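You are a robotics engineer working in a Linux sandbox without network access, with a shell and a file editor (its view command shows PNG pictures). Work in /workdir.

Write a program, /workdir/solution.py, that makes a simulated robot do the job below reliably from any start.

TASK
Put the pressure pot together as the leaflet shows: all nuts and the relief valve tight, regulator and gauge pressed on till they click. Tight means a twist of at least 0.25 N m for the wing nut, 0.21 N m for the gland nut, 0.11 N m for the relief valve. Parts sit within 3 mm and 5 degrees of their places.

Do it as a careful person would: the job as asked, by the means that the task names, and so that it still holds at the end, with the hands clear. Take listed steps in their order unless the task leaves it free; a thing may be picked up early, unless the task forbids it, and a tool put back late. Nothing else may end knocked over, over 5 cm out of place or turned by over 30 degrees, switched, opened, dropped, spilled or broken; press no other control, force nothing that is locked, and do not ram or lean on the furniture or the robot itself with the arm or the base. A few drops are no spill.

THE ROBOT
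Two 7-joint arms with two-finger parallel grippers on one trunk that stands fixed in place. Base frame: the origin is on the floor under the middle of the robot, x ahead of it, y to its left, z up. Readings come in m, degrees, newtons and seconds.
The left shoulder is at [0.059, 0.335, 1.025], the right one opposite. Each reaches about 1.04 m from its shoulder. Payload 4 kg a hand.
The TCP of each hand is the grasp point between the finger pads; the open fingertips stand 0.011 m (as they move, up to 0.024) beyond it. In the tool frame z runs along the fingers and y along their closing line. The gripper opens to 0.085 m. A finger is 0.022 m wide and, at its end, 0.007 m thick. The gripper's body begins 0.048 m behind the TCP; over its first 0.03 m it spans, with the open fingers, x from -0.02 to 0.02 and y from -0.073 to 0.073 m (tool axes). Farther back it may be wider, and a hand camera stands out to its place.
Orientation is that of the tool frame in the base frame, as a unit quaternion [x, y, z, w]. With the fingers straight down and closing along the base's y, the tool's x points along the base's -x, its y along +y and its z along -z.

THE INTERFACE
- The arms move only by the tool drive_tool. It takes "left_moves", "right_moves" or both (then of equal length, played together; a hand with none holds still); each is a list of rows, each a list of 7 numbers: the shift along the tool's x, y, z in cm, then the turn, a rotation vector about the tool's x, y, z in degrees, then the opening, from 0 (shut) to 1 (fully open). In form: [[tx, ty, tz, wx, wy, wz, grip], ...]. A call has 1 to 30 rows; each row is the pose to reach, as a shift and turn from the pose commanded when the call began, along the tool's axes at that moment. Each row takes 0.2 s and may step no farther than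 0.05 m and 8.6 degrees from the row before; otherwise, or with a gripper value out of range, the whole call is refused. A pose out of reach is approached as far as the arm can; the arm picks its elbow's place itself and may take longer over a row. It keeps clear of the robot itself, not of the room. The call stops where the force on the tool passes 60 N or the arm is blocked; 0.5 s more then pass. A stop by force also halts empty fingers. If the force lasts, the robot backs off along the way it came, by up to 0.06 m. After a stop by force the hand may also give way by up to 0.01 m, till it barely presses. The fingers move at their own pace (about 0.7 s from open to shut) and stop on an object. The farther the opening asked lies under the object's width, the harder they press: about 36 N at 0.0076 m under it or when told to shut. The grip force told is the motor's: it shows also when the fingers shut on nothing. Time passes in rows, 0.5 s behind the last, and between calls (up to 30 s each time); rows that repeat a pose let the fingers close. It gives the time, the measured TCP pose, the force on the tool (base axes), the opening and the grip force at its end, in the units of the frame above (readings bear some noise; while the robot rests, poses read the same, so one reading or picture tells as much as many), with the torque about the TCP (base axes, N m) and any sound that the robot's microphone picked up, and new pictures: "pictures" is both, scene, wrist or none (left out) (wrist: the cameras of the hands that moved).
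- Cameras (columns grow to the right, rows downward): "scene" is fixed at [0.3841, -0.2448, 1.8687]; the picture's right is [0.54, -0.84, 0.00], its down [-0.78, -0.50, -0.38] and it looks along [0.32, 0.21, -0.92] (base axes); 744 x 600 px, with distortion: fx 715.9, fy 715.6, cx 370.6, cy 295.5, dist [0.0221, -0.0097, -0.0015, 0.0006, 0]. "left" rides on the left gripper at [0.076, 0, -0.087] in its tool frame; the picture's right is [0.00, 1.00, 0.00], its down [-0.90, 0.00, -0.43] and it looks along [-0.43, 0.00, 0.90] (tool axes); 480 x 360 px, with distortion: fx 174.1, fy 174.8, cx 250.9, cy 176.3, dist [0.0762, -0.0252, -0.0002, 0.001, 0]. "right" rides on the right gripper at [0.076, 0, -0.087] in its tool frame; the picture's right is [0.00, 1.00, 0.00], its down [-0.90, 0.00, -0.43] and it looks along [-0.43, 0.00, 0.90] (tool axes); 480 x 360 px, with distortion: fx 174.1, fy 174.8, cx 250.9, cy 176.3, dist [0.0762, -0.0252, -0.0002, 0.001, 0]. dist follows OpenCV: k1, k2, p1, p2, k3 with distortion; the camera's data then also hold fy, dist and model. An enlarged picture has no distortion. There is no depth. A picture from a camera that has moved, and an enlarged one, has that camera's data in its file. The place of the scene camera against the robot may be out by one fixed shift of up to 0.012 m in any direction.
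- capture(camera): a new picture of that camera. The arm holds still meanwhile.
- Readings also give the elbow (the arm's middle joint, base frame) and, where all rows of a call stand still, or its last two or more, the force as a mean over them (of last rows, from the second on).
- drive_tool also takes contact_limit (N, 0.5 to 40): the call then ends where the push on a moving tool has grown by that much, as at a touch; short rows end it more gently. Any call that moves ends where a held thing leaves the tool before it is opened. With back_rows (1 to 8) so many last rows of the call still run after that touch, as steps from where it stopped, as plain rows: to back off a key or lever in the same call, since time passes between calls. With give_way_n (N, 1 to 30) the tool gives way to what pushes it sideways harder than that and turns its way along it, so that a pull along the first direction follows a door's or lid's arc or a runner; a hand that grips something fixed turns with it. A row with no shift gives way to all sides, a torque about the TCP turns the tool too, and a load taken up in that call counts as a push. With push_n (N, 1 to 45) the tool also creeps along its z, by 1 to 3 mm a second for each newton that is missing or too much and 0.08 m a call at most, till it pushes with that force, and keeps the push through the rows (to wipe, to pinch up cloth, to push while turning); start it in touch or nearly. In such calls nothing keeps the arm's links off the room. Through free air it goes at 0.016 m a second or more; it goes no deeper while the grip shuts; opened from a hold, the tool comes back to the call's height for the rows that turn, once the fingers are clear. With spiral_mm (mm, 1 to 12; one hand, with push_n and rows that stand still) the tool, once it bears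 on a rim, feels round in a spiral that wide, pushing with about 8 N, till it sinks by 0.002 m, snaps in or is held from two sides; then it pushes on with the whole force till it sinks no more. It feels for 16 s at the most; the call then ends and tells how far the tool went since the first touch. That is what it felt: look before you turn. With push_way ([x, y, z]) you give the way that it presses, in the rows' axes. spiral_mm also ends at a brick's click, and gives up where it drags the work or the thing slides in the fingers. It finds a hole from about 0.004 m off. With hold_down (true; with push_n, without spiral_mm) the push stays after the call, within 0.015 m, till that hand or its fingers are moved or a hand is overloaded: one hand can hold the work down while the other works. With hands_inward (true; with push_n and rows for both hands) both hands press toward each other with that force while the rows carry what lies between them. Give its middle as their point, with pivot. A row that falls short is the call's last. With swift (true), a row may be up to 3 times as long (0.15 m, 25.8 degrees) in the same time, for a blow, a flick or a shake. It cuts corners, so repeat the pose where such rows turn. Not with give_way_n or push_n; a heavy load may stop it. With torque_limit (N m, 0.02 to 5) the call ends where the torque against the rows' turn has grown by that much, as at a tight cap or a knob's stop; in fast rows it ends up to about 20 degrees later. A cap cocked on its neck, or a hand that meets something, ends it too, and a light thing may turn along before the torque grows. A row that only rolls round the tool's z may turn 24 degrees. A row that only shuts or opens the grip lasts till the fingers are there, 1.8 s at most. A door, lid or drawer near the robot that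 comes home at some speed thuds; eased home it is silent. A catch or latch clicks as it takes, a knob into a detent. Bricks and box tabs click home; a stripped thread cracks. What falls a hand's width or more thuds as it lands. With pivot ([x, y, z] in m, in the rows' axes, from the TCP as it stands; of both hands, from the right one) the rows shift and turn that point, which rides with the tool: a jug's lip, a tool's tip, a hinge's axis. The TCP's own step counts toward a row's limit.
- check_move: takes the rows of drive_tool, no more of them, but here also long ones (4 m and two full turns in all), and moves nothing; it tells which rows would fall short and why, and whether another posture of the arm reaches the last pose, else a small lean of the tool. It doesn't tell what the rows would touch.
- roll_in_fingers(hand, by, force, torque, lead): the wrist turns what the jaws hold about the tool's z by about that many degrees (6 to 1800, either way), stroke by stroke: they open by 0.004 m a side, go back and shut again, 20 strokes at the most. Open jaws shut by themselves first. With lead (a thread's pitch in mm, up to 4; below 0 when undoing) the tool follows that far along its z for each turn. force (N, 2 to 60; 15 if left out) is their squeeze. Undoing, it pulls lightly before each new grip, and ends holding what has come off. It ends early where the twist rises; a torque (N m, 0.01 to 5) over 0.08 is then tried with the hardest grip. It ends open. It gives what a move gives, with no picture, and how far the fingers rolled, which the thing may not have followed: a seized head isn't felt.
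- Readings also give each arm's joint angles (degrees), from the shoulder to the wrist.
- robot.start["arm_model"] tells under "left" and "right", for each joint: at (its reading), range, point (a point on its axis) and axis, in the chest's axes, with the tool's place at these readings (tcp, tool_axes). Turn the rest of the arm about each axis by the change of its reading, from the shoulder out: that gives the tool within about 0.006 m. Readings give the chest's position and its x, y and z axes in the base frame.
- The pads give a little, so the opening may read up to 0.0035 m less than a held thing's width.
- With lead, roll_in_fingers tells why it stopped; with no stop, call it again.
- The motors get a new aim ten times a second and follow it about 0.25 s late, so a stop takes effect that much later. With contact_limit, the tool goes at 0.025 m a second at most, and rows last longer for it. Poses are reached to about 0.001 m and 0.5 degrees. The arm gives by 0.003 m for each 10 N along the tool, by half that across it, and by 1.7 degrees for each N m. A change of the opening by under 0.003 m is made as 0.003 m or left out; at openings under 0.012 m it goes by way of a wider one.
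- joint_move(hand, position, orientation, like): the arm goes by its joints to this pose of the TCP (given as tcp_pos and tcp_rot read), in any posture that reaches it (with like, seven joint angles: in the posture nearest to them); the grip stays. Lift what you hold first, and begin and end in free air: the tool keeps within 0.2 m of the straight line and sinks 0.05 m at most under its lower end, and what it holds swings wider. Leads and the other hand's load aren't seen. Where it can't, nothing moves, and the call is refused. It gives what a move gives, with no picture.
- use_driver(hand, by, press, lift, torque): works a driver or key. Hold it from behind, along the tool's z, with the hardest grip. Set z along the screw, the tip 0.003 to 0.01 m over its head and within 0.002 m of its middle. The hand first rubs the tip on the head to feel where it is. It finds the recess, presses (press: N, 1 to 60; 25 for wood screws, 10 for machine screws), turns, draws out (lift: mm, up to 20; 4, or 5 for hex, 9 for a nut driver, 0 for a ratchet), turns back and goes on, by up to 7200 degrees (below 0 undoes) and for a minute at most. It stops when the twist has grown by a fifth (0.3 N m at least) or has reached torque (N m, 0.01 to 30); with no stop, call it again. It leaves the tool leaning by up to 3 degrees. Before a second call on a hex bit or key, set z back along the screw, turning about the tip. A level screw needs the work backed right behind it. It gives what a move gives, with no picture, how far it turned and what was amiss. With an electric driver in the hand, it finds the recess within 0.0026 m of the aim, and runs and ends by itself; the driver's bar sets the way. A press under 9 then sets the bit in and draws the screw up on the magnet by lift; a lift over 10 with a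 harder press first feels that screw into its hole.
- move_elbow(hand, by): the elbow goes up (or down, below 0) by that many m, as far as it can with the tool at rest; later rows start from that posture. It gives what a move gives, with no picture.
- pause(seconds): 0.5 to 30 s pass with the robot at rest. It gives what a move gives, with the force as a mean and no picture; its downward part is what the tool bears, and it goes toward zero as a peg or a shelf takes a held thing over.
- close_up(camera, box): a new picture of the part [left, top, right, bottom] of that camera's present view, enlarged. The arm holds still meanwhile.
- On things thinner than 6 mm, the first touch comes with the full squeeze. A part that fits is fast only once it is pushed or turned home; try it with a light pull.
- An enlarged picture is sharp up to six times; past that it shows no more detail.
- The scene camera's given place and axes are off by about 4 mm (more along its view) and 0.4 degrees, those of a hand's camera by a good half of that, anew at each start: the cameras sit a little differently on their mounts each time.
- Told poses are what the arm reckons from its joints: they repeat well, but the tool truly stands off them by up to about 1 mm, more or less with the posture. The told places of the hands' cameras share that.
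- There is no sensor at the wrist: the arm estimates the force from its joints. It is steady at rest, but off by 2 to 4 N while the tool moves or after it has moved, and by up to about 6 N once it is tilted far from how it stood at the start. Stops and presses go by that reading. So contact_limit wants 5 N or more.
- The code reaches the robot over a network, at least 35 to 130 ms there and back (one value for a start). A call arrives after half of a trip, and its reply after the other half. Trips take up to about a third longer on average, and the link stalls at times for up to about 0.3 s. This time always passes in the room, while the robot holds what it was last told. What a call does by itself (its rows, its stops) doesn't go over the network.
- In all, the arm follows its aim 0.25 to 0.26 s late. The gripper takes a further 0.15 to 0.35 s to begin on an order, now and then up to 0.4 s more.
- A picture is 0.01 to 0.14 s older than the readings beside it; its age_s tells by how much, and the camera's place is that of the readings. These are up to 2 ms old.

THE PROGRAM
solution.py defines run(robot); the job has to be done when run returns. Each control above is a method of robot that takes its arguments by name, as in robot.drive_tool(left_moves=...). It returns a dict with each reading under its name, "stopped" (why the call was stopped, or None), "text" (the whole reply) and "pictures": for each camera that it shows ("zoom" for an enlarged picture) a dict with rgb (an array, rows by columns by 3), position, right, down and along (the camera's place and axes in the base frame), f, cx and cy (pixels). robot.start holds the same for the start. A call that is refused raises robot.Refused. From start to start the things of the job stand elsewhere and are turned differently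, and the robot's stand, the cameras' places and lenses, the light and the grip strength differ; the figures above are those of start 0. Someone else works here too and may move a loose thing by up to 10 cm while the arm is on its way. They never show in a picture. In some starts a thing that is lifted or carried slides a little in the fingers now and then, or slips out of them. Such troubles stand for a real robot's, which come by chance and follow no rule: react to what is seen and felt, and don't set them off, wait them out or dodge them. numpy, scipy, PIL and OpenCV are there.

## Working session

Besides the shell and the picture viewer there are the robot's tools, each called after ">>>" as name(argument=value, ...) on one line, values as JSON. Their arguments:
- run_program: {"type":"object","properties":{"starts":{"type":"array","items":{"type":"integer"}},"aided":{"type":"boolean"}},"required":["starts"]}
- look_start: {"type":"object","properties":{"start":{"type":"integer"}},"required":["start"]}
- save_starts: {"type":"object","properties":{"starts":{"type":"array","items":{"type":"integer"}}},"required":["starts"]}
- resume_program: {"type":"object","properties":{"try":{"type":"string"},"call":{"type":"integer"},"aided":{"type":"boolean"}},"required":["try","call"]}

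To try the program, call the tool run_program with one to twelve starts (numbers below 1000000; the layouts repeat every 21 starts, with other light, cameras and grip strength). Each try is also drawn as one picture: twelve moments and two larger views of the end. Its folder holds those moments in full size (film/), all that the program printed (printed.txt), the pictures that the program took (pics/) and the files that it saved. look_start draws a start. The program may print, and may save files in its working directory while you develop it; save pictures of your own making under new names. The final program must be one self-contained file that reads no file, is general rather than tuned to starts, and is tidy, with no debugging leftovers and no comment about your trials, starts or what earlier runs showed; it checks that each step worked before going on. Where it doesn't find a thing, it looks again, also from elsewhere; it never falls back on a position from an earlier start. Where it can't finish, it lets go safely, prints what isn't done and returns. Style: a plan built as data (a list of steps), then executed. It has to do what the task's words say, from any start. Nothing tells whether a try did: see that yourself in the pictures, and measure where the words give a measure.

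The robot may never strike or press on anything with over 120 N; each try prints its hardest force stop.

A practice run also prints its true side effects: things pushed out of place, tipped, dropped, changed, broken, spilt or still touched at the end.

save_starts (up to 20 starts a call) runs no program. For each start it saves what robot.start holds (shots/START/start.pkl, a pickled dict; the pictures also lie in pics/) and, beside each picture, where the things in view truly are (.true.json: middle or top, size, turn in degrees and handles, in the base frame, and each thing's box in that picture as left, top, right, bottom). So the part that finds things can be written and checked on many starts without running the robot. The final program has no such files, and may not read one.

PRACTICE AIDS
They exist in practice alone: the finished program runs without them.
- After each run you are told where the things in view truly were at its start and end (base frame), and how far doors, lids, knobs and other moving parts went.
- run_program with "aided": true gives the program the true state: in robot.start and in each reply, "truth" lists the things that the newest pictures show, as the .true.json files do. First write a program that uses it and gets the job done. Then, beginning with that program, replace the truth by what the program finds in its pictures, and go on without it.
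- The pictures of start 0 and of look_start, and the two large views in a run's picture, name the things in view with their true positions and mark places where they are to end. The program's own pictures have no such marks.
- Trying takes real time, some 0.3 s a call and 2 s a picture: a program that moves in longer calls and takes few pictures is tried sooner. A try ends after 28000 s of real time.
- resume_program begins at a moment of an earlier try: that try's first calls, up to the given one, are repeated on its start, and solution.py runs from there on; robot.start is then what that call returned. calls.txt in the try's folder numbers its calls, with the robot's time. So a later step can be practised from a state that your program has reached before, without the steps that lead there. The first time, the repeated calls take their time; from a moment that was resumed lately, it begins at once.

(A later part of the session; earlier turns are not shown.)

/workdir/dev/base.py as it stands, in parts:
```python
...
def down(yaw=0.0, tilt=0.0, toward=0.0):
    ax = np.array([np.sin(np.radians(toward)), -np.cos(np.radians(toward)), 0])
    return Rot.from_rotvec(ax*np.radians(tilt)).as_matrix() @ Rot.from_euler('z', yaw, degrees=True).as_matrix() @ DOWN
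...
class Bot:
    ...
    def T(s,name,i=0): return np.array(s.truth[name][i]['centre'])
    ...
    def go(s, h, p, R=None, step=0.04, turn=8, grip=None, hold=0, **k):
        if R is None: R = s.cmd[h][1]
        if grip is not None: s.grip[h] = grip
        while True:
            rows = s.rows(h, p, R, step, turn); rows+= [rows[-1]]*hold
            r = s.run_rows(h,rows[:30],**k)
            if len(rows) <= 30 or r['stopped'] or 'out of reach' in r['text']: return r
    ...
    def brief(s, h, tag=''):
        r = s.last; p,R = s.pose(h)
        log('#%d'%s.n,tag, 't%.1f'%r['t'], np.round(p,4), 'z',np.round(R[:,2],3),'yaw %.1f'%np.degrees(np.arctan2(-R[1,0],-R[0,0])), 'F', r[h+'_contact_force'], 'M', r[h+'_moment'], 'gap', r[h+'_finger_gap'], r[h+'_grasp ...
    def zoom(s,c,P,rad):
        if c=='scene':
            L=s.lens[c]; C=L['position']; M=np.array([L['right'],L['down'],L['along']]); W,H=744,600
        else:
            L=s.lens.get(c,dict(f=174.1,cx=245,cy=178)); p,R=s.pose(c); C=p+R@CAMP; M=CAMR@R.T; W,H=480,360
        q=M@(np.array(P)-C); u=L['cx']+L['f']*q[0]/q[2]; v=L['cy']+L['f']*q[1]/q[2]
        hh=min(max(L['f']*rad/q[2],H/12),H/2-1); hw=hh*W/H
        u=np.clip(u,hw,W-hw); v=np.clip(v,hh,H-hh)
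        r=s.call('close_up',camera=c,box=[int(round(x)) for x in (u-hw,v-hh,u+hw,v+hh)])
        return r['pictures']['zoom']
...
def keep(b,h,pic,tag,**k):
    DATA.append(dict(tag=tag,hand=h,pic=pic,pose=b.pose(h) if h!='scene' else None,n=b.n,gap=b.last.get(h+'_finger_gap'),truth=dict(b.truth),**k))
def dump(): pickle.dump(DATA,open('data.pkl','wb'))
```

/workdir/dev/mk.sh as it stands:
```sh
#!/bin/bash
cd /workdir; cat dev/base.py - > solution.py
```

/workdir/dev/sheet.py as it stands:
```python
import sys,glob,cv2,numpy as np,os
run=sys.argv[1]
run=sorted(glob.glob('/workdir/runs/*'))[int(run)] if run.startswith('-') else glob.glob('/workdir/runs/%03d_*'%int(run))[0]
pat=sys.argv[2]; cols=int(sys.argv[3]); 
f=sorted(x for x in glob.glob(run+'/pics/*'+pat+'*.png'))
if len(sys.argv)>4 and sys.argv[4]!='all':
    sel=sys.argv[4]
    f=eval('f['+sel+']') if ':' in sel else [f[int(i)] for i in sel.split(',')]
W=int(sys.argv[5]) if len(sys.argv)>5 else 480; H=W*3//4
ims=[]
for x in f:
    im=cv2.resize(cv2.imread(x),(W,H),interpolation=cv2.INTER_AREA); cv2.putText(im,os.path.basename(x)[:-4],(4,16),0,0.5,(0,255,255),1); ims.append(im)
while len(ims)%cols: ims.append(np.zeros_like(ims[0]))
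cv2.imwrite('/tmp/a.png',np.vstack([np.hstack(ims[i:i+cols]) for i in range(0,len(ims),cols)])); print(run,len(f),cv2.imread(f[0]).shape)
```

View /tmp/a.png

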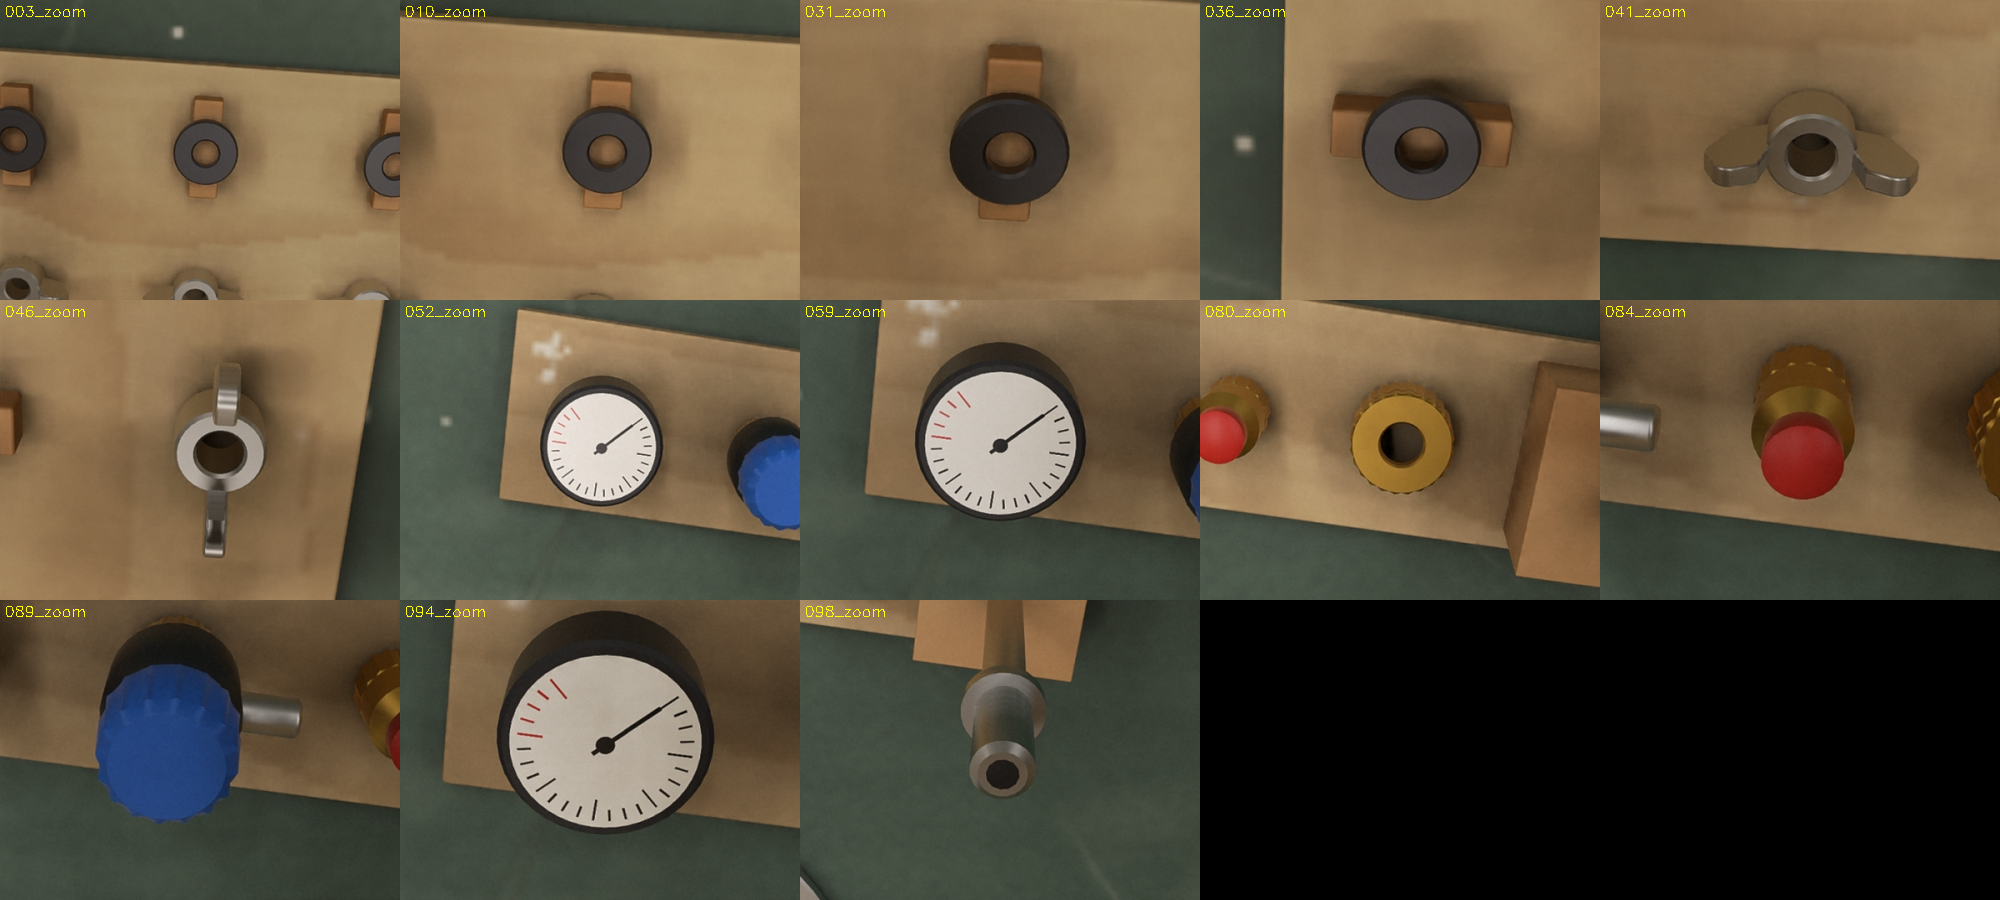

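```bash
cd /workdir; cat > /tmp/h.py <<'E'
import pickle,cv2,numpy as np
D=[d for d in pickle.load(open('runs/007_start5/data.pkl','rb')) if d['tag']=='hand']
out=[]
for d in D:
    p=d['pic']; P,R=d['other']
    # rectify on the vertical plane through the tool axis facing +y
    s=0.0005
    xs=np.arange(-0.13,0.13,s); zs=np.arange(0.25,-0.04,-s)
    X,Z=np.meshgrid(xs,zs)
    W=np.stack([P[0]-X,np.full_like(X,P[1]),P[2]+Z],-1)-p['position']
    a=W@p['along']; u=p['cx']+p['f']*(W@p['right'])/a; v=p['cy']+p['f']*(W@p['down'])/a
    im=cv2.remap(np.ascontiguousarray(p['rgb'][...,::-1]),u.astype('f4'),v.astype('f4'),cv2.INTER_CUBIC)
    im=(255*(im/255.)**0.7).astype('u1')
    for x in np.arange(-0.12,0.121,0.02):
        c=int((x+0.13)/s); cv2.line(im,(c,0),(c,im.shape[0]),(0,255,255) if abs(x)<1e-6 else (0,160,0),1); cv2.putText(im,'%d'%round(x*1000),(c-10,12),0,0.35,(0,0,255))
    for z in np.arange(-0.02,0.241,0.02):
        c=int((0.25-z)/s); cv2.line(im,(0,c),(im.shape[1],c),(0,160,0),1); cv2.putText(im,'%d'%round(z*1000),(0,c),0,0.35,(0,0,255))
    out.append(im); print(p['position'],P)
cv2.imwrite('/tmp/a.png',np.hstack(out))
E
python3 /tmp/h.py
```

```text
[0.5497 0.3084 1.0099] [ 0.5501 -0.101   0.98  ]
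[0.5493 0.3084 1.0096] [ 0.5501 -0.1007  0.9796]
[0.5493 0.3084 1.0096] [ 0.5501 -0.1007  0.9795]
[0.5493 0.3084 1.0096] [ 0.55   -0.1005  0.98  ]
```

View /tmp/a.png

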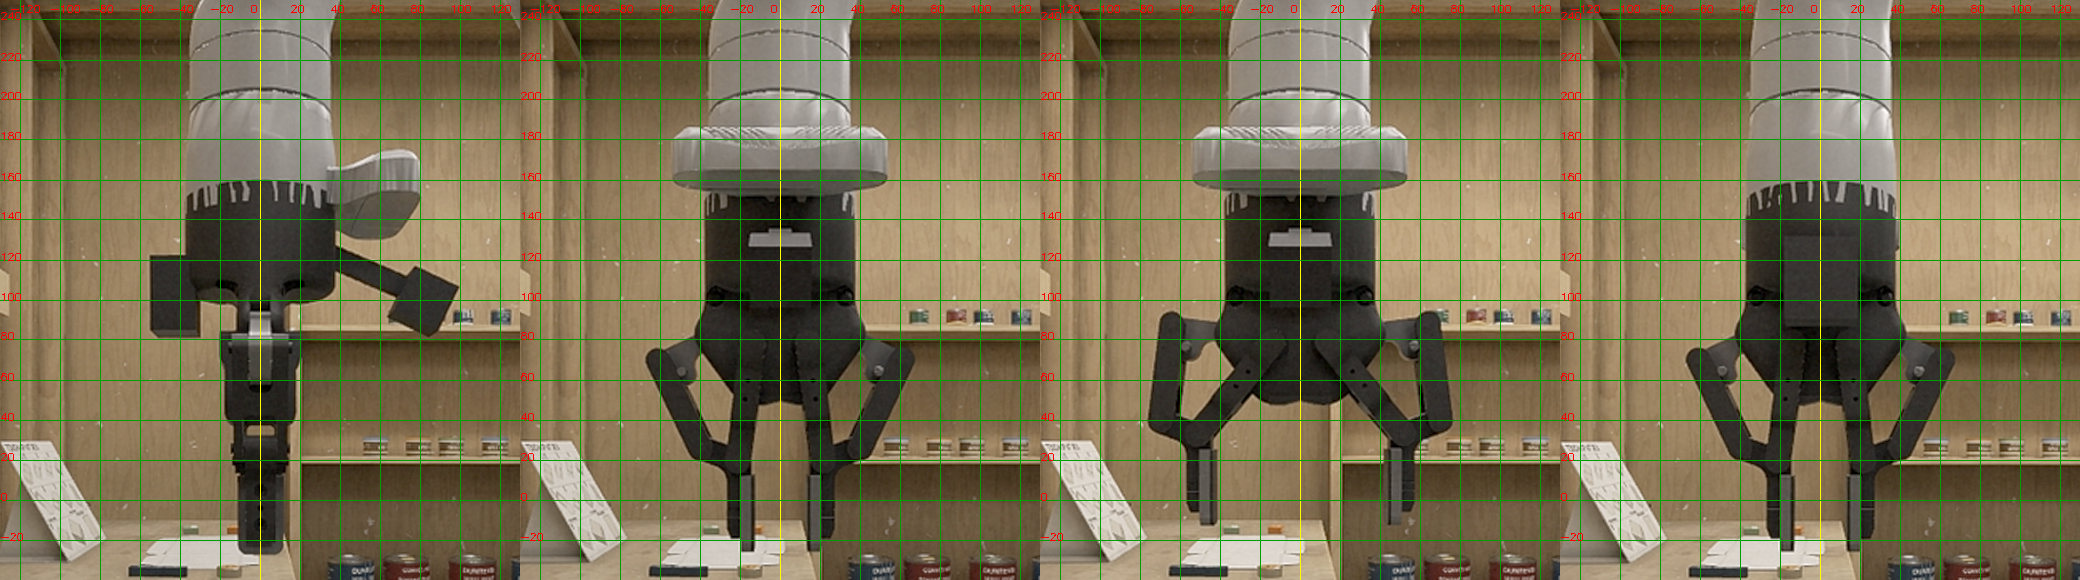

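```bash
cd /workdir
cat > dev/v0.py <<'E'
import numpy as np, cv2, pickle
from scipy.spatial.transform import Rotation as Rot
from scipy.optimize import least_squares
from scipy.ndimage import map_coordinates, gaussian_filter1d
np.set_printoptions(suppress=True, precision=4, linewidth=200)
class View:
    def __init__(s,pic,mount=np.zeros(6)):
        s.pic=pic; s.rgb=pic['rgb'].astype(np.float32); s.C0=np.array(pic['position'])
        u,_,vt=np.linalg.svd(np.array([pic['right'],pic['down'],pic['along']])); s.M0=u@vt
        s.f=pic['f']; s.c=np.array([pic['cx'],pic['cy']]); s.set(mount)
    def set(s,m):
        s.C=s.C0+s.M0.T@m[:3]; s.M=Rot.from_rotvec(m[3:]).as_matrix()@s.M0
    def project(s,P):
        q=(P-s.C)@s.M.T
        return s.c+s.f*q[...,:2]/q[...,2:]
    def ray(s,uv):
        uv=np.asarray(uv,float); return np.concatenate([(uv-s.c)/s.f,np.ones(uv.shape[:-1]+(1,))],-1)@s.M
    def plane(s,uv,z):
        d=s.ray(uv); return s.C+d*((z-s.C[2])/d[...,2:])
def ring(c,r,n=72):
    a=np.linspace(0,2*np.pi,n,endpoint=False); d=np.stack([np.cos(a),np.sin(a),0*a],1)
    return np.array(c)+r*d,d
def edges(v,img,P,d,sign,reach):
    uv=v.project(P); t=v.project(P+1e-4*np.cross([0,0,1],d))-uv; t/=np.linalg.norm(t,axis=1)[:,None]
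    n=np.stack([t[:,1],-t[:,0]],1); n*=np.sign(np.sum(n*(v.project(P+1e-4*d)-uv),1))[:,None]
    o=np.arange(-reach-2,reach+2.01,0.25)
    prof=0
    for k in (-1.5,0,1.5):
        q=uv[:,None]+o[None,:,None]*n[:,None]+k*t[:,None]
        prof=prof+map_coordinates(img,[q[...,1],q[...,0]],order=1,mode='nearest')/3
    g=-gaussian_filter1d(prof,3,axis=1,order=1)*4
    g=np.abs(g) if sign==0 else g*sign
    i=np.argmax(g[:,8:-8],1)+8; r=np.arange(len(i))
    a,b,c=g[r,i-1],g[r,i],g[r,i+1]
    off=o[i]+0.25*np.clip(0.5*(a-c)/np.minimum(a-2*b+c,-1e-6),-1,1)
    return uv+off[:,None]*n,n,b
E
cat > /tmp/cal.py <<'E'
import sys; sys.path.insert(0,'/workdir/dev')
from v0 import *
D=pickle.load(open('/workdir/runs/007_start5/data.pkl','rb'))
for h in ('right','left'):
    ds=[d for d in D if d['tag']=='cal' and d['hand']==h]
    V=[View(d['pic']) for d in ds]; P0=ds[0]['P']
    obs=[]
    for v in V:
        gray=v.rgb[...,0] if h=='right' else v.rgb[...,2]
        def model(c,r):
            P,d=ring(c,r)
            if h=='right':
                near=d[:,:2]@(v.C-c)[:2]>0; P[near,2]-=0.0035
            return P,d
        r0=0.011 if h=='right' else 0.0183
        best=None
        gx=cv2.Sobel(cv2.GaussianBlur(gray,(0,0),2),-1,1,0); gy=cv2.Sobel(cv2.GaussianBlur(gray,(0,0),2),-1,0,1)
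        sg=-1 if h=='right' else 1
        for dx in np.arange(-0.008,0.008,0.0005):
            for dy in np.arange(-0.008,0.008,0.0005):
                P,d=model(P0+[dx,dy,0],r0); uv=v.project(P); n=v.project(P+1e-4*d)-uv; n/=np.linalg.norm(n,axis=1)[:,None]
                i=np.clip(uv.round().astype(int),0,[479,357]); s=-sg*np.mean(gx[i[:,1],i[:,0]]*n[:,0]+gy[i[:,1],i[:,0]]*n[:,1])
                if best is None or s>best[0]: best=(s,dx,dy)
        x=np.array([P0[0]+best[1],P0[1]+best[2],r0])
        for reach in (6,3,2):
            P,d=model(np.array([x[0],x[1],P0[2]]),x[2]); q,n,w=edges(v,gray,P,d,sg,reach)
            res=least_squares(lambda x:np.sum((v.project(model(np.array([x[0],x[1],P0[2]]),x[2])[0])-q)*n,1),x,loss='soft_l1',f_scale=0.3,x_scale=1e-3); x=res.x
        obs.append(v.project(np.array([x[0],x[1],P0[2]])))
        print(h,(x-[P0[0],P0[1],0])*1000,'rms %.2f'%np.std(res.fun))
    def f(p,fixz):
        r=[]
        for v,o in zip(V,obs):
            v.set(p[:6]); r+=list((v.project(p[6:])-o)*np.linalg.norm(p[6:]-v.C)/v.f*1000)
        return np.array(r+list(p[:3]/0.003*0.1)+list(p[3:6]/0.005*0.1)+[(p[8]-P0[2])*fixz])
    for fz in (0,1000):
        res=least_squares(f,np.r_[np.zeros(6),P0],x_scale=1e-3,args=(fz,))
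        print(res.x[:3]*1000,np.degrees(res.x[3:6]),(res.x[6:]-P0)*1000); print(np.round(res.fun[:20],2))
    np.save(f'/tmp/mount5_{h}.npy',res.x[:6])
E
python3 /tmp/cal.py
```

```text
right [ 1.2228  2.7393 10.7322] rms 0.40
right [ 1.1591  3.6387 10.737 ] rms 0.28
right [ 0.8182  1.5947 10.741 ] rms 0.55
right [ 0.6982  2.7403 10.6839] rms 0.59
right [ 3.0088 -0.2998 10.652 ] rms 0.97
right [ 3.2146 -0.7436 10.6831] rms 0.56
right [-0.426  -3.063  10.7255] rms 0.53
right [ 0.0213 -2.3732 10.6439] rms 0.81
right [-2.2722  0.0225 10.6769] rms 0.46
right [-2.148   0.4442 10.7097] rms 0.51
[-2.184  -1.2136 -1.457 ] [ 0.012   0.1318 -0.0897] [ 0.4055 -0.098  -2.8664]
[-0.08 -0.16  0.07  0.08  0.07  0.09 -0.21 -0.05 -0.01  0.03 -0.07 -0.   -0.24 -0.15  0.31 -0.11 -0.06  0.13  0.21  0.13]
[-2.1888  0.0199 -4.0353] [ 0.0122  0.1317 -0.0909] [ 0.4035 -0.095  -0.0034]
[-0.08 -0.15  0.07  0.08  0.08  0.1  -0.21 -0.06 -0.01  0.03 -0.07 -0.01 -0.23 -0.15  0.32 -0.1  -0.06  0.13  0.19  0.13]
left [ 0.0769  0.1055 18.1092] rms 0.06
left [-0.0904 -0.0479 18.1237] rms 0.06
left [-0.0568  1.1693 18.1397] rms 0.05
left [-0.2228  0.4445 18.1646] rms 0.07
left [ 0.2944  0.6222 18.1602] rms 0.07
left [ 0.3042  0.6165 18.1574] rms 0.05
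left [ 0.3158  0.6202 18.1596] rms 0.06
left [ 0.3041  0.6187 18.1569] rms 0.06
left [ 0.2196 -0.8032 18.0953] rms 0.09
left [ 0.0408 -0.8683 18.1011] rms 0.06
[0.177  2.5365 0.084 ] [-0.235   0.1283  0.0284] [ 0.5125 -0.1132  2.8604]
[ 0.28 -0.16 -0.12  0.   -0.12 -0.02 -0.25  0.03  0.06  0.01  0.05  0.    0.04  0.    0.05  0.01  0.01 -0.02  0.02  0.15]
[0.191  1.3091 2.6528] [-0.235   0.1303  0.0285] [ 0.5121 -0.1131  0.0032]
[ 0.28 -0.16 -0.12  0.   -0.13 -0.02 -0.25  0.02  0.06  0.02  0.05  0.01  0.04  0.    0.05  0.01  0.   -0.03  0.02  0.16]
```

```bash
cd /workdir; cat >> dev/v0.py <<'E'
import json
def load(path,mount=np.zeros(6)):
    p=json.load(open(path+'.json')); p['rgb']=cv2.imread(path+'.png')[...,::-1].copy(); return View(p,mount)
def side(v,c,z0,z1,half,s=0.0001,grid=0.005,zref=0):
    d=(np.array([c[0],c[1],0])-v.C); d[2]=0; d/=np.linalg.norm(d); e=np.cross(d,[0,0,1])
    xs=np.arange(-half,half,s); zs=np.arange(z1,z0,-s); X,Z=np.meshgrid(xs,zs)
    uv=v.project(np.array([c[0],c[1],0])+X[...,None]*e+Z[...,None]*[0,0,1]).astype('f4')
    im=cv2.remap(v.rgb[...,::-1].copy(),uv[...,0],uv[...,1],cv2.INTER_CUBIC).clip(0,255)
    im=(255*(im/255.)**0.7).astype('u1')
    for k in range(-40,41):
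        x=k*grid; col=int(round((x+half)/s))
        if 0<=col<im.shape[1]: im[::4,col]=(0,255,255); cv2.putText(im,'%d'%round(x*1000),(col-8,10),0,0.35,(0,0,255))
    for k in range(-40,200):
        z=zref+k*grid; row=int(round((z1-z)/s))
        if 0<=row<im.shape[0]: im[row,::4]=(0,255,255); cv2.putText(im,'%d'%round((z-zref)*1000),(0,row),0,0.35,(0,0,255))
    return im
def hcat(ims):
    H=max(i.shape[0] for i in ims); return np.hstack([np.pad(i,((0,H-i.shape[0]),(0,4),(0,0))) for i in ims])
def vcat(ims):
    W=max(i.shape[1] for i in ims); return np.vstack([np.pad(i,((0,4),(0,W-i.shape[1]),(0,0))) for i in ims])
E
cat > /tmp/s.py <<'E'
import sys; sys.path.insert(0,'/workdir/dev')
from v0 import *
L=np.load('/tmp/mount5_left.npy');R=np.load('/tmp/mount5_right.npy')
p='/workdir/runs/006_start5/pics/'
a=[side(load(p+'003_zoom',L),(0.637,0.436),0.848,0.908,0.014,zref=0.748),
side(load(p+'008_zoom',L),(0.628,0.373),0.738,0.775,0.02,zref=0.748),
side(load(p+'013_zoom',L),(0.621,0.322),0.738,0.793,0.015,zref=0.748),
side(load(p+'018_zoom',L),(0.615,0.2675),0.74,0.813,0.032,zref=0.748),
side(load(p+'022_zoom',L),(0.6045,0.208),0.738,0.798,0.025,zref=0.748)]
b=[side(load(p+'031_zoom',R),(0.631,-0.267),0.74,0.775,0.023,zref=0.748),
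side(load(p+'027_zoom',L),(0.826,0.274),0.736,0.782,0.05,zref=0.74)]
cv2.imwrite('/tmp/a.png',vcat([hcat(a),hcat(b)]))
E
python3 /tmp/s.py
```

```text
(no output)
```

View /tmp/a.png

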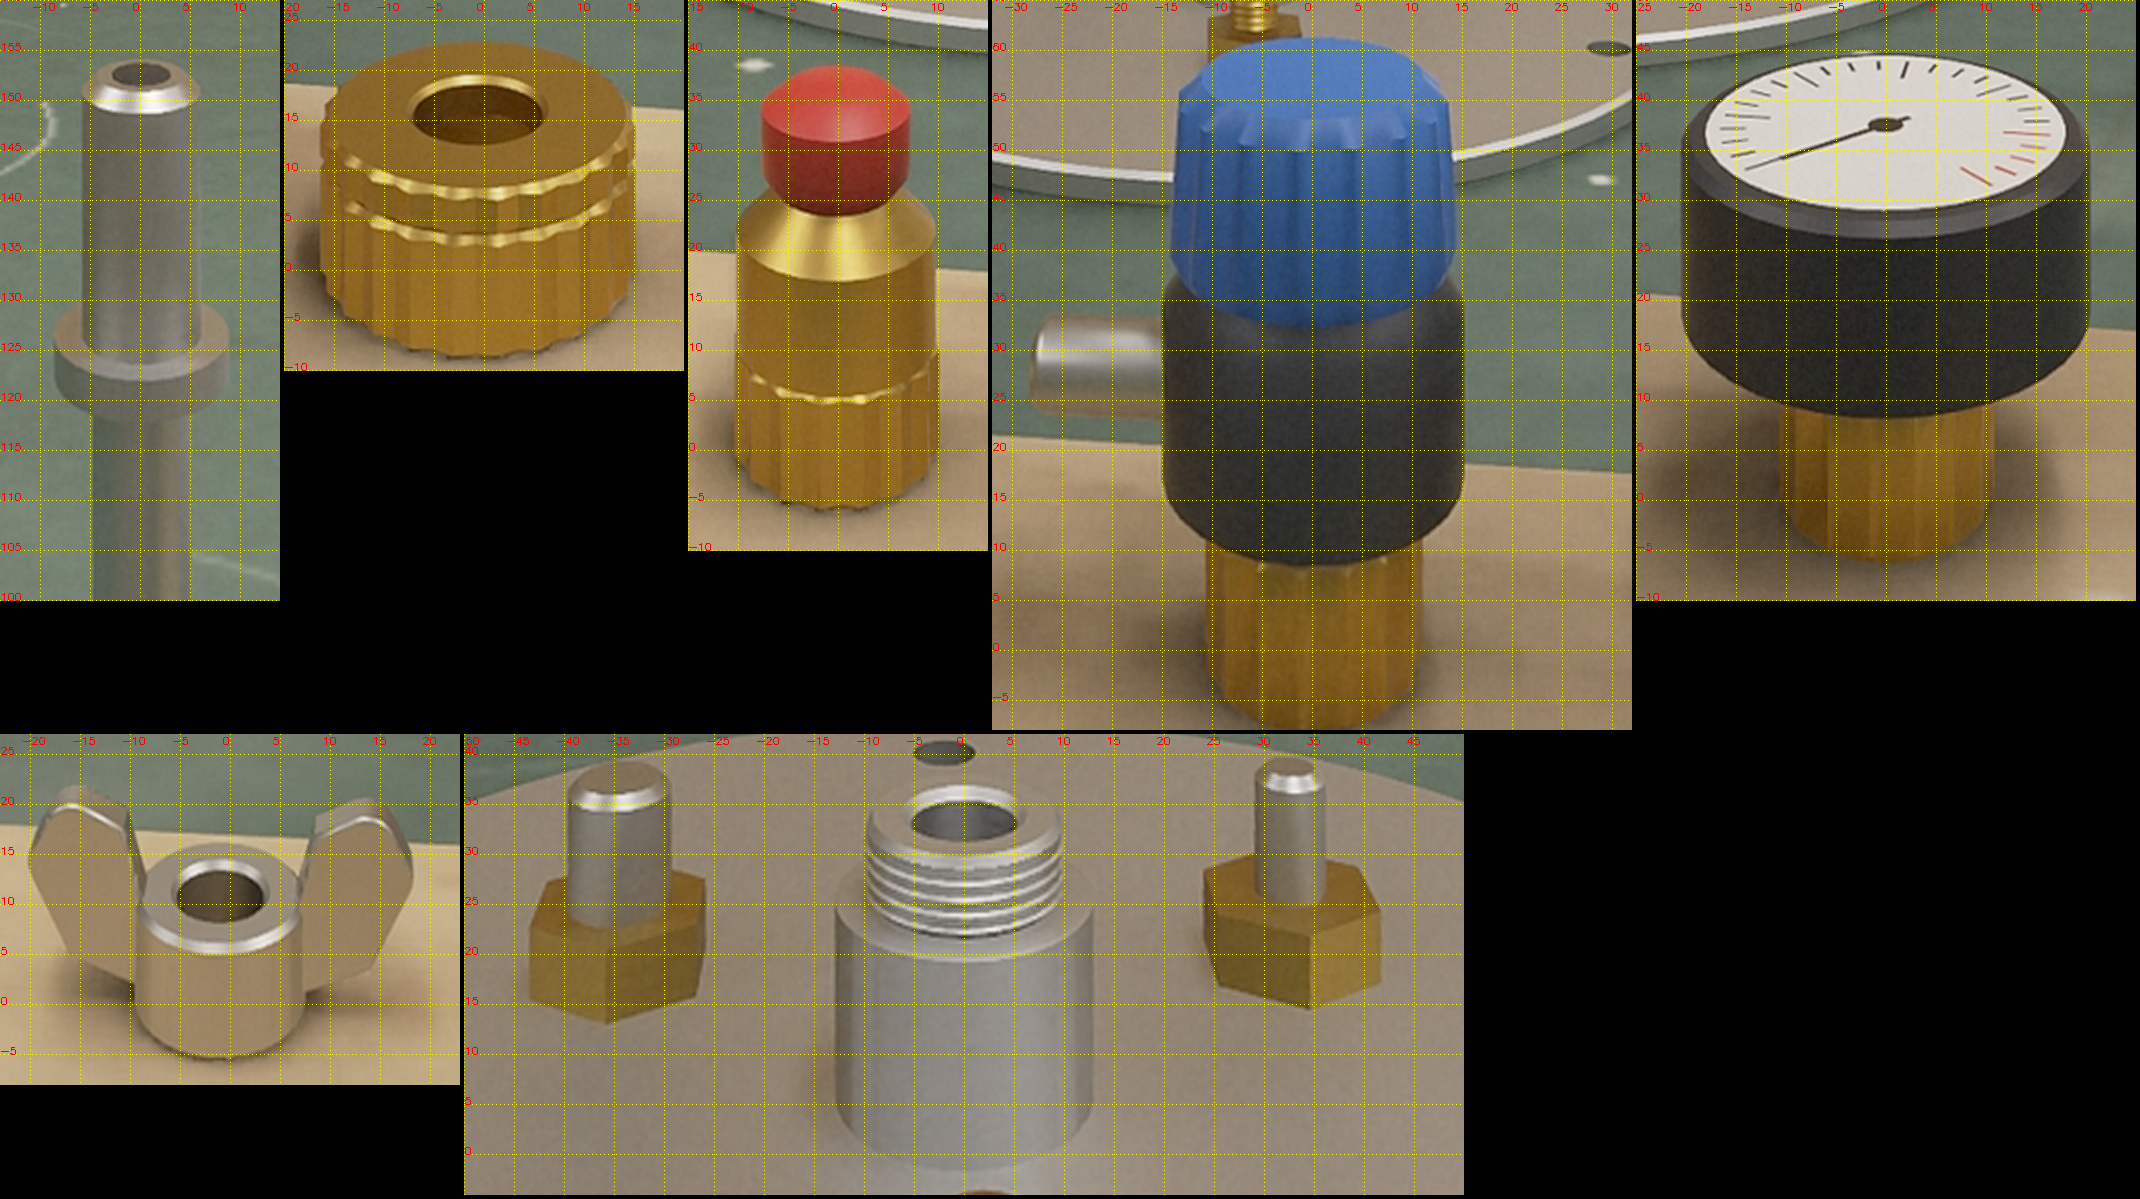

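```bash
cd /workdir
cat >> dev/v0.py <<'E'
def top(v,c,z,half,s=0.0003,yaw=0):
    xs=np.arange(-half,half,s); X,Y=np.meshgrid(xs,-xs); a=np.radians(yaw)
    W=np.stack([c[0]+X*np.cos(a)-Y*np.sin(a),c[1]+X*np.sin(a)+Y*np.cos(a),np.full_like(X,z)],-1)
    uv=v.project(W).astype('f4')
    return cv2.remap(v.rgb[...,::-1].copy(),uv[...,0],uv[...,1],cv2.INTER_CUBIC).clip(0,255).astype('u1')
def fitring(v,c,r,img=None,sign=0,reaches=(8,4,2),sel=None,free_r=True):
    img=v.rgb.mean(2) if img is None else img
    x=np.array([c[0],c[1],r])
    for reach in reaches:
        P,d=ring([x[0],x[1],c[2]],x[2]); q,n,w=edges(v,img,P,d,sign,reach)
        ok=(q>2).all(1)&(q<np.array(img.shape[::-1])-2).all(1)
        res=least_squares(lambda x:np.sum((v.project(ring([x[0],x[1],c[2]],x[2])[0])-q)*n,1)[ok],x,loss='cauchy',f_scale=0.4,x_scale=1e-3); x=res.x
    return x,np.median(np.abs(res.fun))
E
cat > /tmp/s.py <<'E'
import sys; sys.path.insert(0,'/workdir/dev')
from v0 import *
p='/workdir/runs/003_start5/pics/'
v=load(p+'006_zoom'); z=0.745
c=v.plane([374,302],z); x,e=fitring(v,c,0.096,sign=1,reaches=(12,6,3)); print('lid',x,e); c0=x[:2]
def pol(q,c0): d=q[:2]-c0; return np.round([np.hypot(*d)*1000,np.degrees(np.arctan2(d[1],d[0]))],2)
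for uv in [(255,106),(615,273),(247,509),(500,495)]:
    x,e=fitring(v,v.plane(uv,z),0.0045,sign=-1,reaches=(4,2)); print('hole',pol(x,c0),x[2]*1000,e)
x,e=fitring(v,v.plane((500,495),z),0.008,img=v.rgb[...,0]-v.rgb[...,1],sign=1,reaches=(4,2)); print('red',pol(x,c0),x[2]*1000,e)
for uv in [(420,159),(222,281),(428,387)]:
    for zz in (0.762,0.767): print(uv,zz,pol(v.plane(uv,zz),c0))
print('boss',pol(v.plane((353,271),0.774),c0))
v=load(p+'007_zoom'); z=0.842
c=v.plane([1130-744,307],z); x,e=fitring(v,c,0.096,sign=1,reaches=(12,6,3)); print('pot',x,e); c0=x[:2]
for uv in [(994-744,88),(1374-744,259),(1021-744,490)]: print('stud',pol(v.plane(uv,0.865),c0))
print('pin',pol(v.plane((1274-744,490),0.856),c0))
v=load(p+'009_zoom'); z=0.756; red=v.rgb[...,0]-v.rgb[...,1]
c=v.plane([382,928-603],z)
for r,s in((0.0765,1),(0.0675,-1)): print('gasket',fitring(v,c,r,red,s,(15,6,3)))
E
python3 /tmp/s.py
dev/mk.sh <<'E'
def run(robot):
    b=Bot(robot)
    pot=b.T('pressure pot'); lid=b.T('pot lid')
    h='right'
    for pos,R in (((0.53,pot[1],0.90),down(0,45,0)),((0.60,pot[1]-0.15,0.91),down(60,45,60)),((0.64,pot[1]-0.05,0.95),down(0))):
        b.go(h,(0.53,pot[1]-0.1,0.97),down(0,20,0)); b.go(h,pos,R); b.brief(h,'pot')
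        keep(b,h,b.zoom(h,pot+[0,0,0.04],0.085),'pot')
        for off in ((-0.085,0,0.047),(-0.042,-0.073,0.05),(0,-0.066,0.04)): keep(b,h,b.zoom(h,pot+off,0.015),'pot')
    b.go(h,(0.5,-0.25,1.0),down(0))
    h='left'
    for pos,R in (((0.72,lid[1],0.83),down(0,45,0)),((0.74,lid[1],0.87),down(0,0,0)),((0.74,lid[1],0.87),down(-180,0,0))):
        b.go(h,(0.68,lid[1],0.9),down(0,10,0)); b.go(h,pos,R); b.brief(h,'lid')
        keep(b,h,b.zoom(h,lid,0.085),'lid')
        for off in ((-0.085,0,-0.012),(-0.04,0,0),(0.015,0.035,0),(0.015,-0.035,0)): keep(b,h,b.zoom(h,lid+off,0.015),'lid')
    dump()
E
```

```text
lid [0.8258 0.2789 0.0956] 0.3683771274431818
hole [83.68  1.78] 4.450814965554225 0.027016696729820926
hole [  82.5  -118.23] 4.4393651102041245 0.03233641418774856
hole [ 82.79 120.99] 4.460192954410467 0.03203380542325031
hole [  85.33 -178.56] 3.5299483826923805 0.048539090407183766
red [  85.25 -178.57] 7.929718542265593 0.03722256503857829
(420, 159) 0.762 [ 46.42 -53.81]
(420, 159) 0.767 [ 45.46 -56.2 ]
(222, 281) 0.762 [47.06 56.45]
(222, 281) 0.767 [45.36 58.21]
(428, 387) 0.762 [  45.03 -178.07]
(428, 387) 0.767 [  46.83 -177.56]
boss [   0.69 -103.51]
pot [ 0.6692 -0.0045  0.0943] 0.28262071812012524
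stud [83.12  0.62]
stud [  82.83 -118.72]
stud [ 81.51 120.82]
pin [  85.82 -179.33]
gasket (array([ 0.7734, -0.3787,  0.0762]), np.float64(0.3972494217405127))
gasket (array([ 0.773 , -0.379 ,  0.0656]), np.float64(0.7445511193737433))
```

>>> run_program(starts=[5], aided=true)

```text
start 5: the program ran to its end; ended at 35 s after 40 calls; force stops 0; side effects: none; picture: runs/008_start5/film.png
truly, at the start (base frame, m): pressure pot middle [0.672, -0.011, 0.803], turned -89.0 degrees; pot liner middle [0.763, -0.197, 0.787], turned -95.0 degrees; lid gasket middle [0.779, -0.389, 0.754], turned -94.0 degrees; pot lid middle [0.826, 0.274, 0.757], turned -88.0 degrees; pick-up tube middle [0.637, 0.436, 0.824], turned -98.0 degrees; clamp washer middle [0.58, -0.198, 0.758], turned -94.0 degrees; clamp washer middle [0.576, -0.263, 0.758], turned -94.0 degrees; clamp washer middle [0.571, -0.328, 0.758], turned -94.0 degrees; wing nut middle [0.635, -0.202, 0.758], turned -94.0 degrees; wing nut middle [0.631, -0.267, 0.758], turned -94.0 degrees; wing nut middle [0.626, -0.332, 0.758], turned -94.0 degrees; gland nut middle [0.628, 0.373, 0.756], turned -98.0 degrees; relief valve middle [0.621, 0.322, 0.766], turned -98.0 degrees; air regulator middle [0.614, 0.274, 0.777], turned -98.0 degrees; air gauge middle [0.604, 0.208, 0.766], turned -98.0 degrees; fittings block middle [0.62, 0.317, 0.762], turned -98.0 degrees
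truly, at the end (base frame, m): pressure pot middle [0.672, -0.011, 0.803], turned -89.0 degrees; pot liner middle [0.763, -0.197, 0.787], turned -95.0 degrees; lid gasket middle [0.779, -0.389, 0.754], turned -94.0 degrees; pot lid middle [0.826, 0.274, 0.757], turned -88.0 degrees; pick-up tube middle [0.637, 0.436, 0.824], turned -98.0 degrees; clamp washer middle [0.58, -0.198, 0.758], turned -94.0 degrees; clamp washer middle [0.576, -0.263, 0.758], turned -94.0 degrees; clamp washer middle [0.571, -0.328, 0.758], turned -94.0 degrees; wing nut middle [0.635, -0.202, 0.758], turned -94.0 degrees; wing nut middle [0.631, -0.267, 0.758], turned -94.0 degrees; wing nut middle [0.626, -0.332, 0.758], turned -94.0 degrees; gland nut middle [0.628, 0.373, 0.756], turned -98.0 degrees; relief valve middle [0.621, 0.322, 0.766], turned -98.0 degrees; air regulator middle [0.614, 0.274, 0.777], turned -98.0 degrees; air gauge middle [0.604, 0.208, 0.766], turned -98.0 degrees; fittings block middle [0.62, 0.317, 0.762], turned -98.0 degrees
```

```bash
cd /workdir; python3 dev/sheet.py -1 zoom 6 0,1,2,4,5,6,8,9,10,11,13,14,17,18,19,20,22,24 340
```

```text
/workdir/runs/008_start5 18 (358, 480, 3)
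```

View /tmp/a.png

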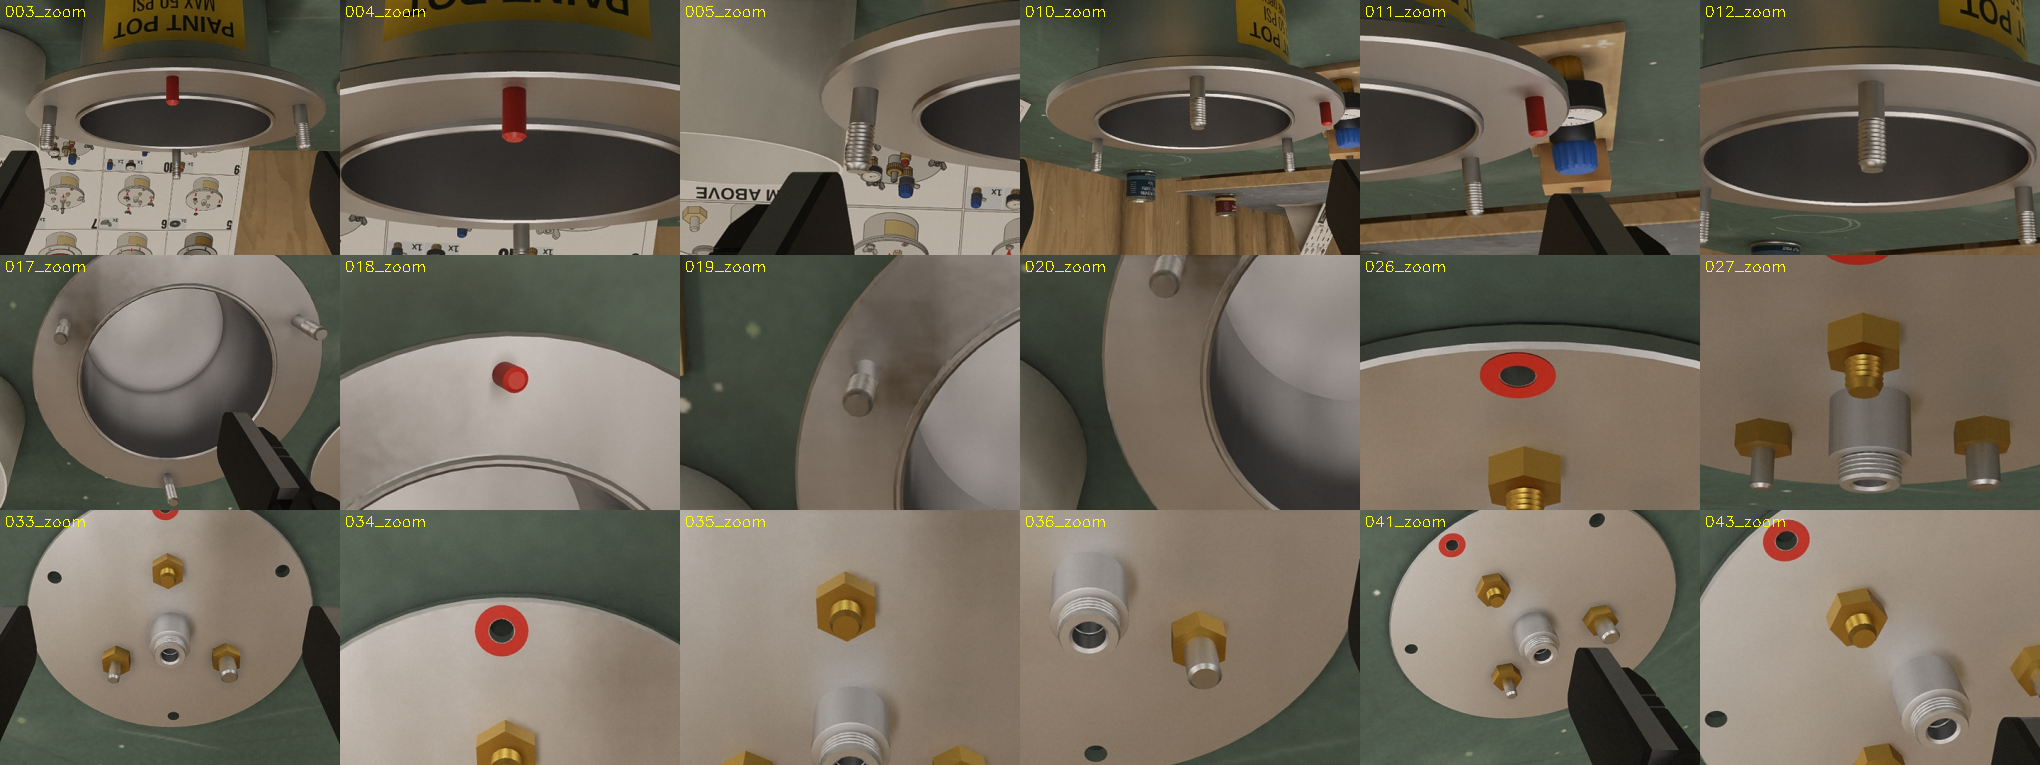

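```bash
cd /workdir; cat > /tmp/s.py <<'E'
import sys; sys.path.insert(0,'/workdir/dev')
from v0 import *
L=np.load('/tmp/mount5_left.npy');R=np.load('/tmp/mount5_right.npy')
p='/workdir/runs/008_start5/pics/'
def tri(obs):
    A=0;b=0
    for v,uv in obs:
        d=v.ray(uv); d/=np.linalg.norm(d); M=np.eye(3)-np.outer(d,d); A=A+M; b=b+M@v.C
    P=np.linalg.solve(A,b); return P,[np.round(v.project(P)-uv,1) for v,uv in obs]
k=480/340
def U(x,y): return np.array([x%340,y%255])*k
V=lambda n,m: load(p+'%03d_zoom'%n,m)
pin=tri([(V(4,R),U(514,137)),(V(11,R),U(1538,133)),(V(18,R),U(515,381))]);print('pin',pin)
stud=tri([(V(5,R),U(857,167)),(V(12,R),U(1873,169)),(V(19,R),U(857,404))]);print('stud',stud)
nip=tri([(V(27,L),U(1864,392)),(V(35,L),U(846,627)),(V(43,L),U(1864,637))]);print('nip',nip)
boss=tri([(V(27,L),U(1871,484)),(V(36,L),U(1088,637)),(V(43,L),U(1942,728))]);print('boss',boss)
red=tri([(V(26,L),U(1517,376)),(V(34,L),U(501,630)),(V(43,L),U(1786,540))]);print('red',red)
thick=tri([(V(27,L),U(1983,483)),(V(36,L),U(1203,675))]);print('thick',thick)
thin=tri([(V(27,L),U(1762,486)),(V(33,L),U(114,679))]);print('thin',thin)
for n,q in (('nip',nip),('red',red),('thick',thick),('thin',thin)):
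    d=q[0]-boss[0]; print(n,np.hypot(*d[:2]),np.degrees(np.arctan2(d[1],d[0])))
a=[side(V(4,R),pin[0],0.828,0.868,0.012,zref=0.74),side(V(12,R),stud[0],0.828,0.870,0.012,zref=0.74),side(V(27,L),nip[0],0.738,0.775,0.012,zref=0.74),side(V(27,L),thick[0],0.738,0.775,0.012,zref=0.74),side(V(27,L),thin[0],0.738,0.775,0.012,zref=0.74)]
v=V(10,R); im=side(v,(0.672,-0.011),0.79,0.87,0.11,s=0.00015,zref=0.74)
cv2.imwrite('/tmp/a.png',vcat([hcat(a),im]))
for z in (0.838,0.84,0.842):
  v=V(17,R)
  print(z,fitring(v,(0.672,-0.011,z),0.096,sign=1,reaches=(5,3,2)))
E
python3 /tmp/s.py
```

```text
pin (array([ 0.5866, -0.0122,  0.8522]), [array([-2.1, -0.6]), array([-1.1,  0.2]), array([ 2.7, -1.3])])
stud (array([ 0.6322, -0.0831,  0.8648]), [array([-1.4,  1.4]), array([-0.1, -1.5]), array([1.8, 0.2])])
nip (array([0.7794, 0.2728, 0.7637]), [array([-0.4, -0.3]), array([ 0.5, -0.6]), array([0.2, 0.7])])
boss (array([0.8248, 0.2742, 0.7744]), [array([-2.2, -0.2]), array([ 1.9, -1.6]), array([1.1, 1.2])])
red (array([0.7397, 0.2713, 0.7474]), [array([-1.1, -0.3]), array([ 0.9, -0.3]), array([0.2, 0.4])])
thick (array([0.8474, 0.3122, 0.7673]), [array([-0.8, -0. ]), array([ 0.9, -0. ])])
thin (array([0.8511, 0.2377, 0.7674]), [array([ 0.5, -0. ]), array([-0.2, -0. ])])
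nip 0.0454138312856737 -178.18832839606344
red 0.0851993131700712 -178.03792125940723
thick 0.04412851265699963 59.29402020322828
thin 0.04496514030614425 -54.27337876823627
0.838 (array([ 0.6736, -0.0105,  0.0962]), np.float64(0.246790045610089))
0.84 (array([ 0.6726, -0.011 ,  0.0953]), np.float64(0.24790054533973152))
0.842 (array([ 0.6715, -0.0116,  0.0943]), np.float64(0.24135737055679385))
```

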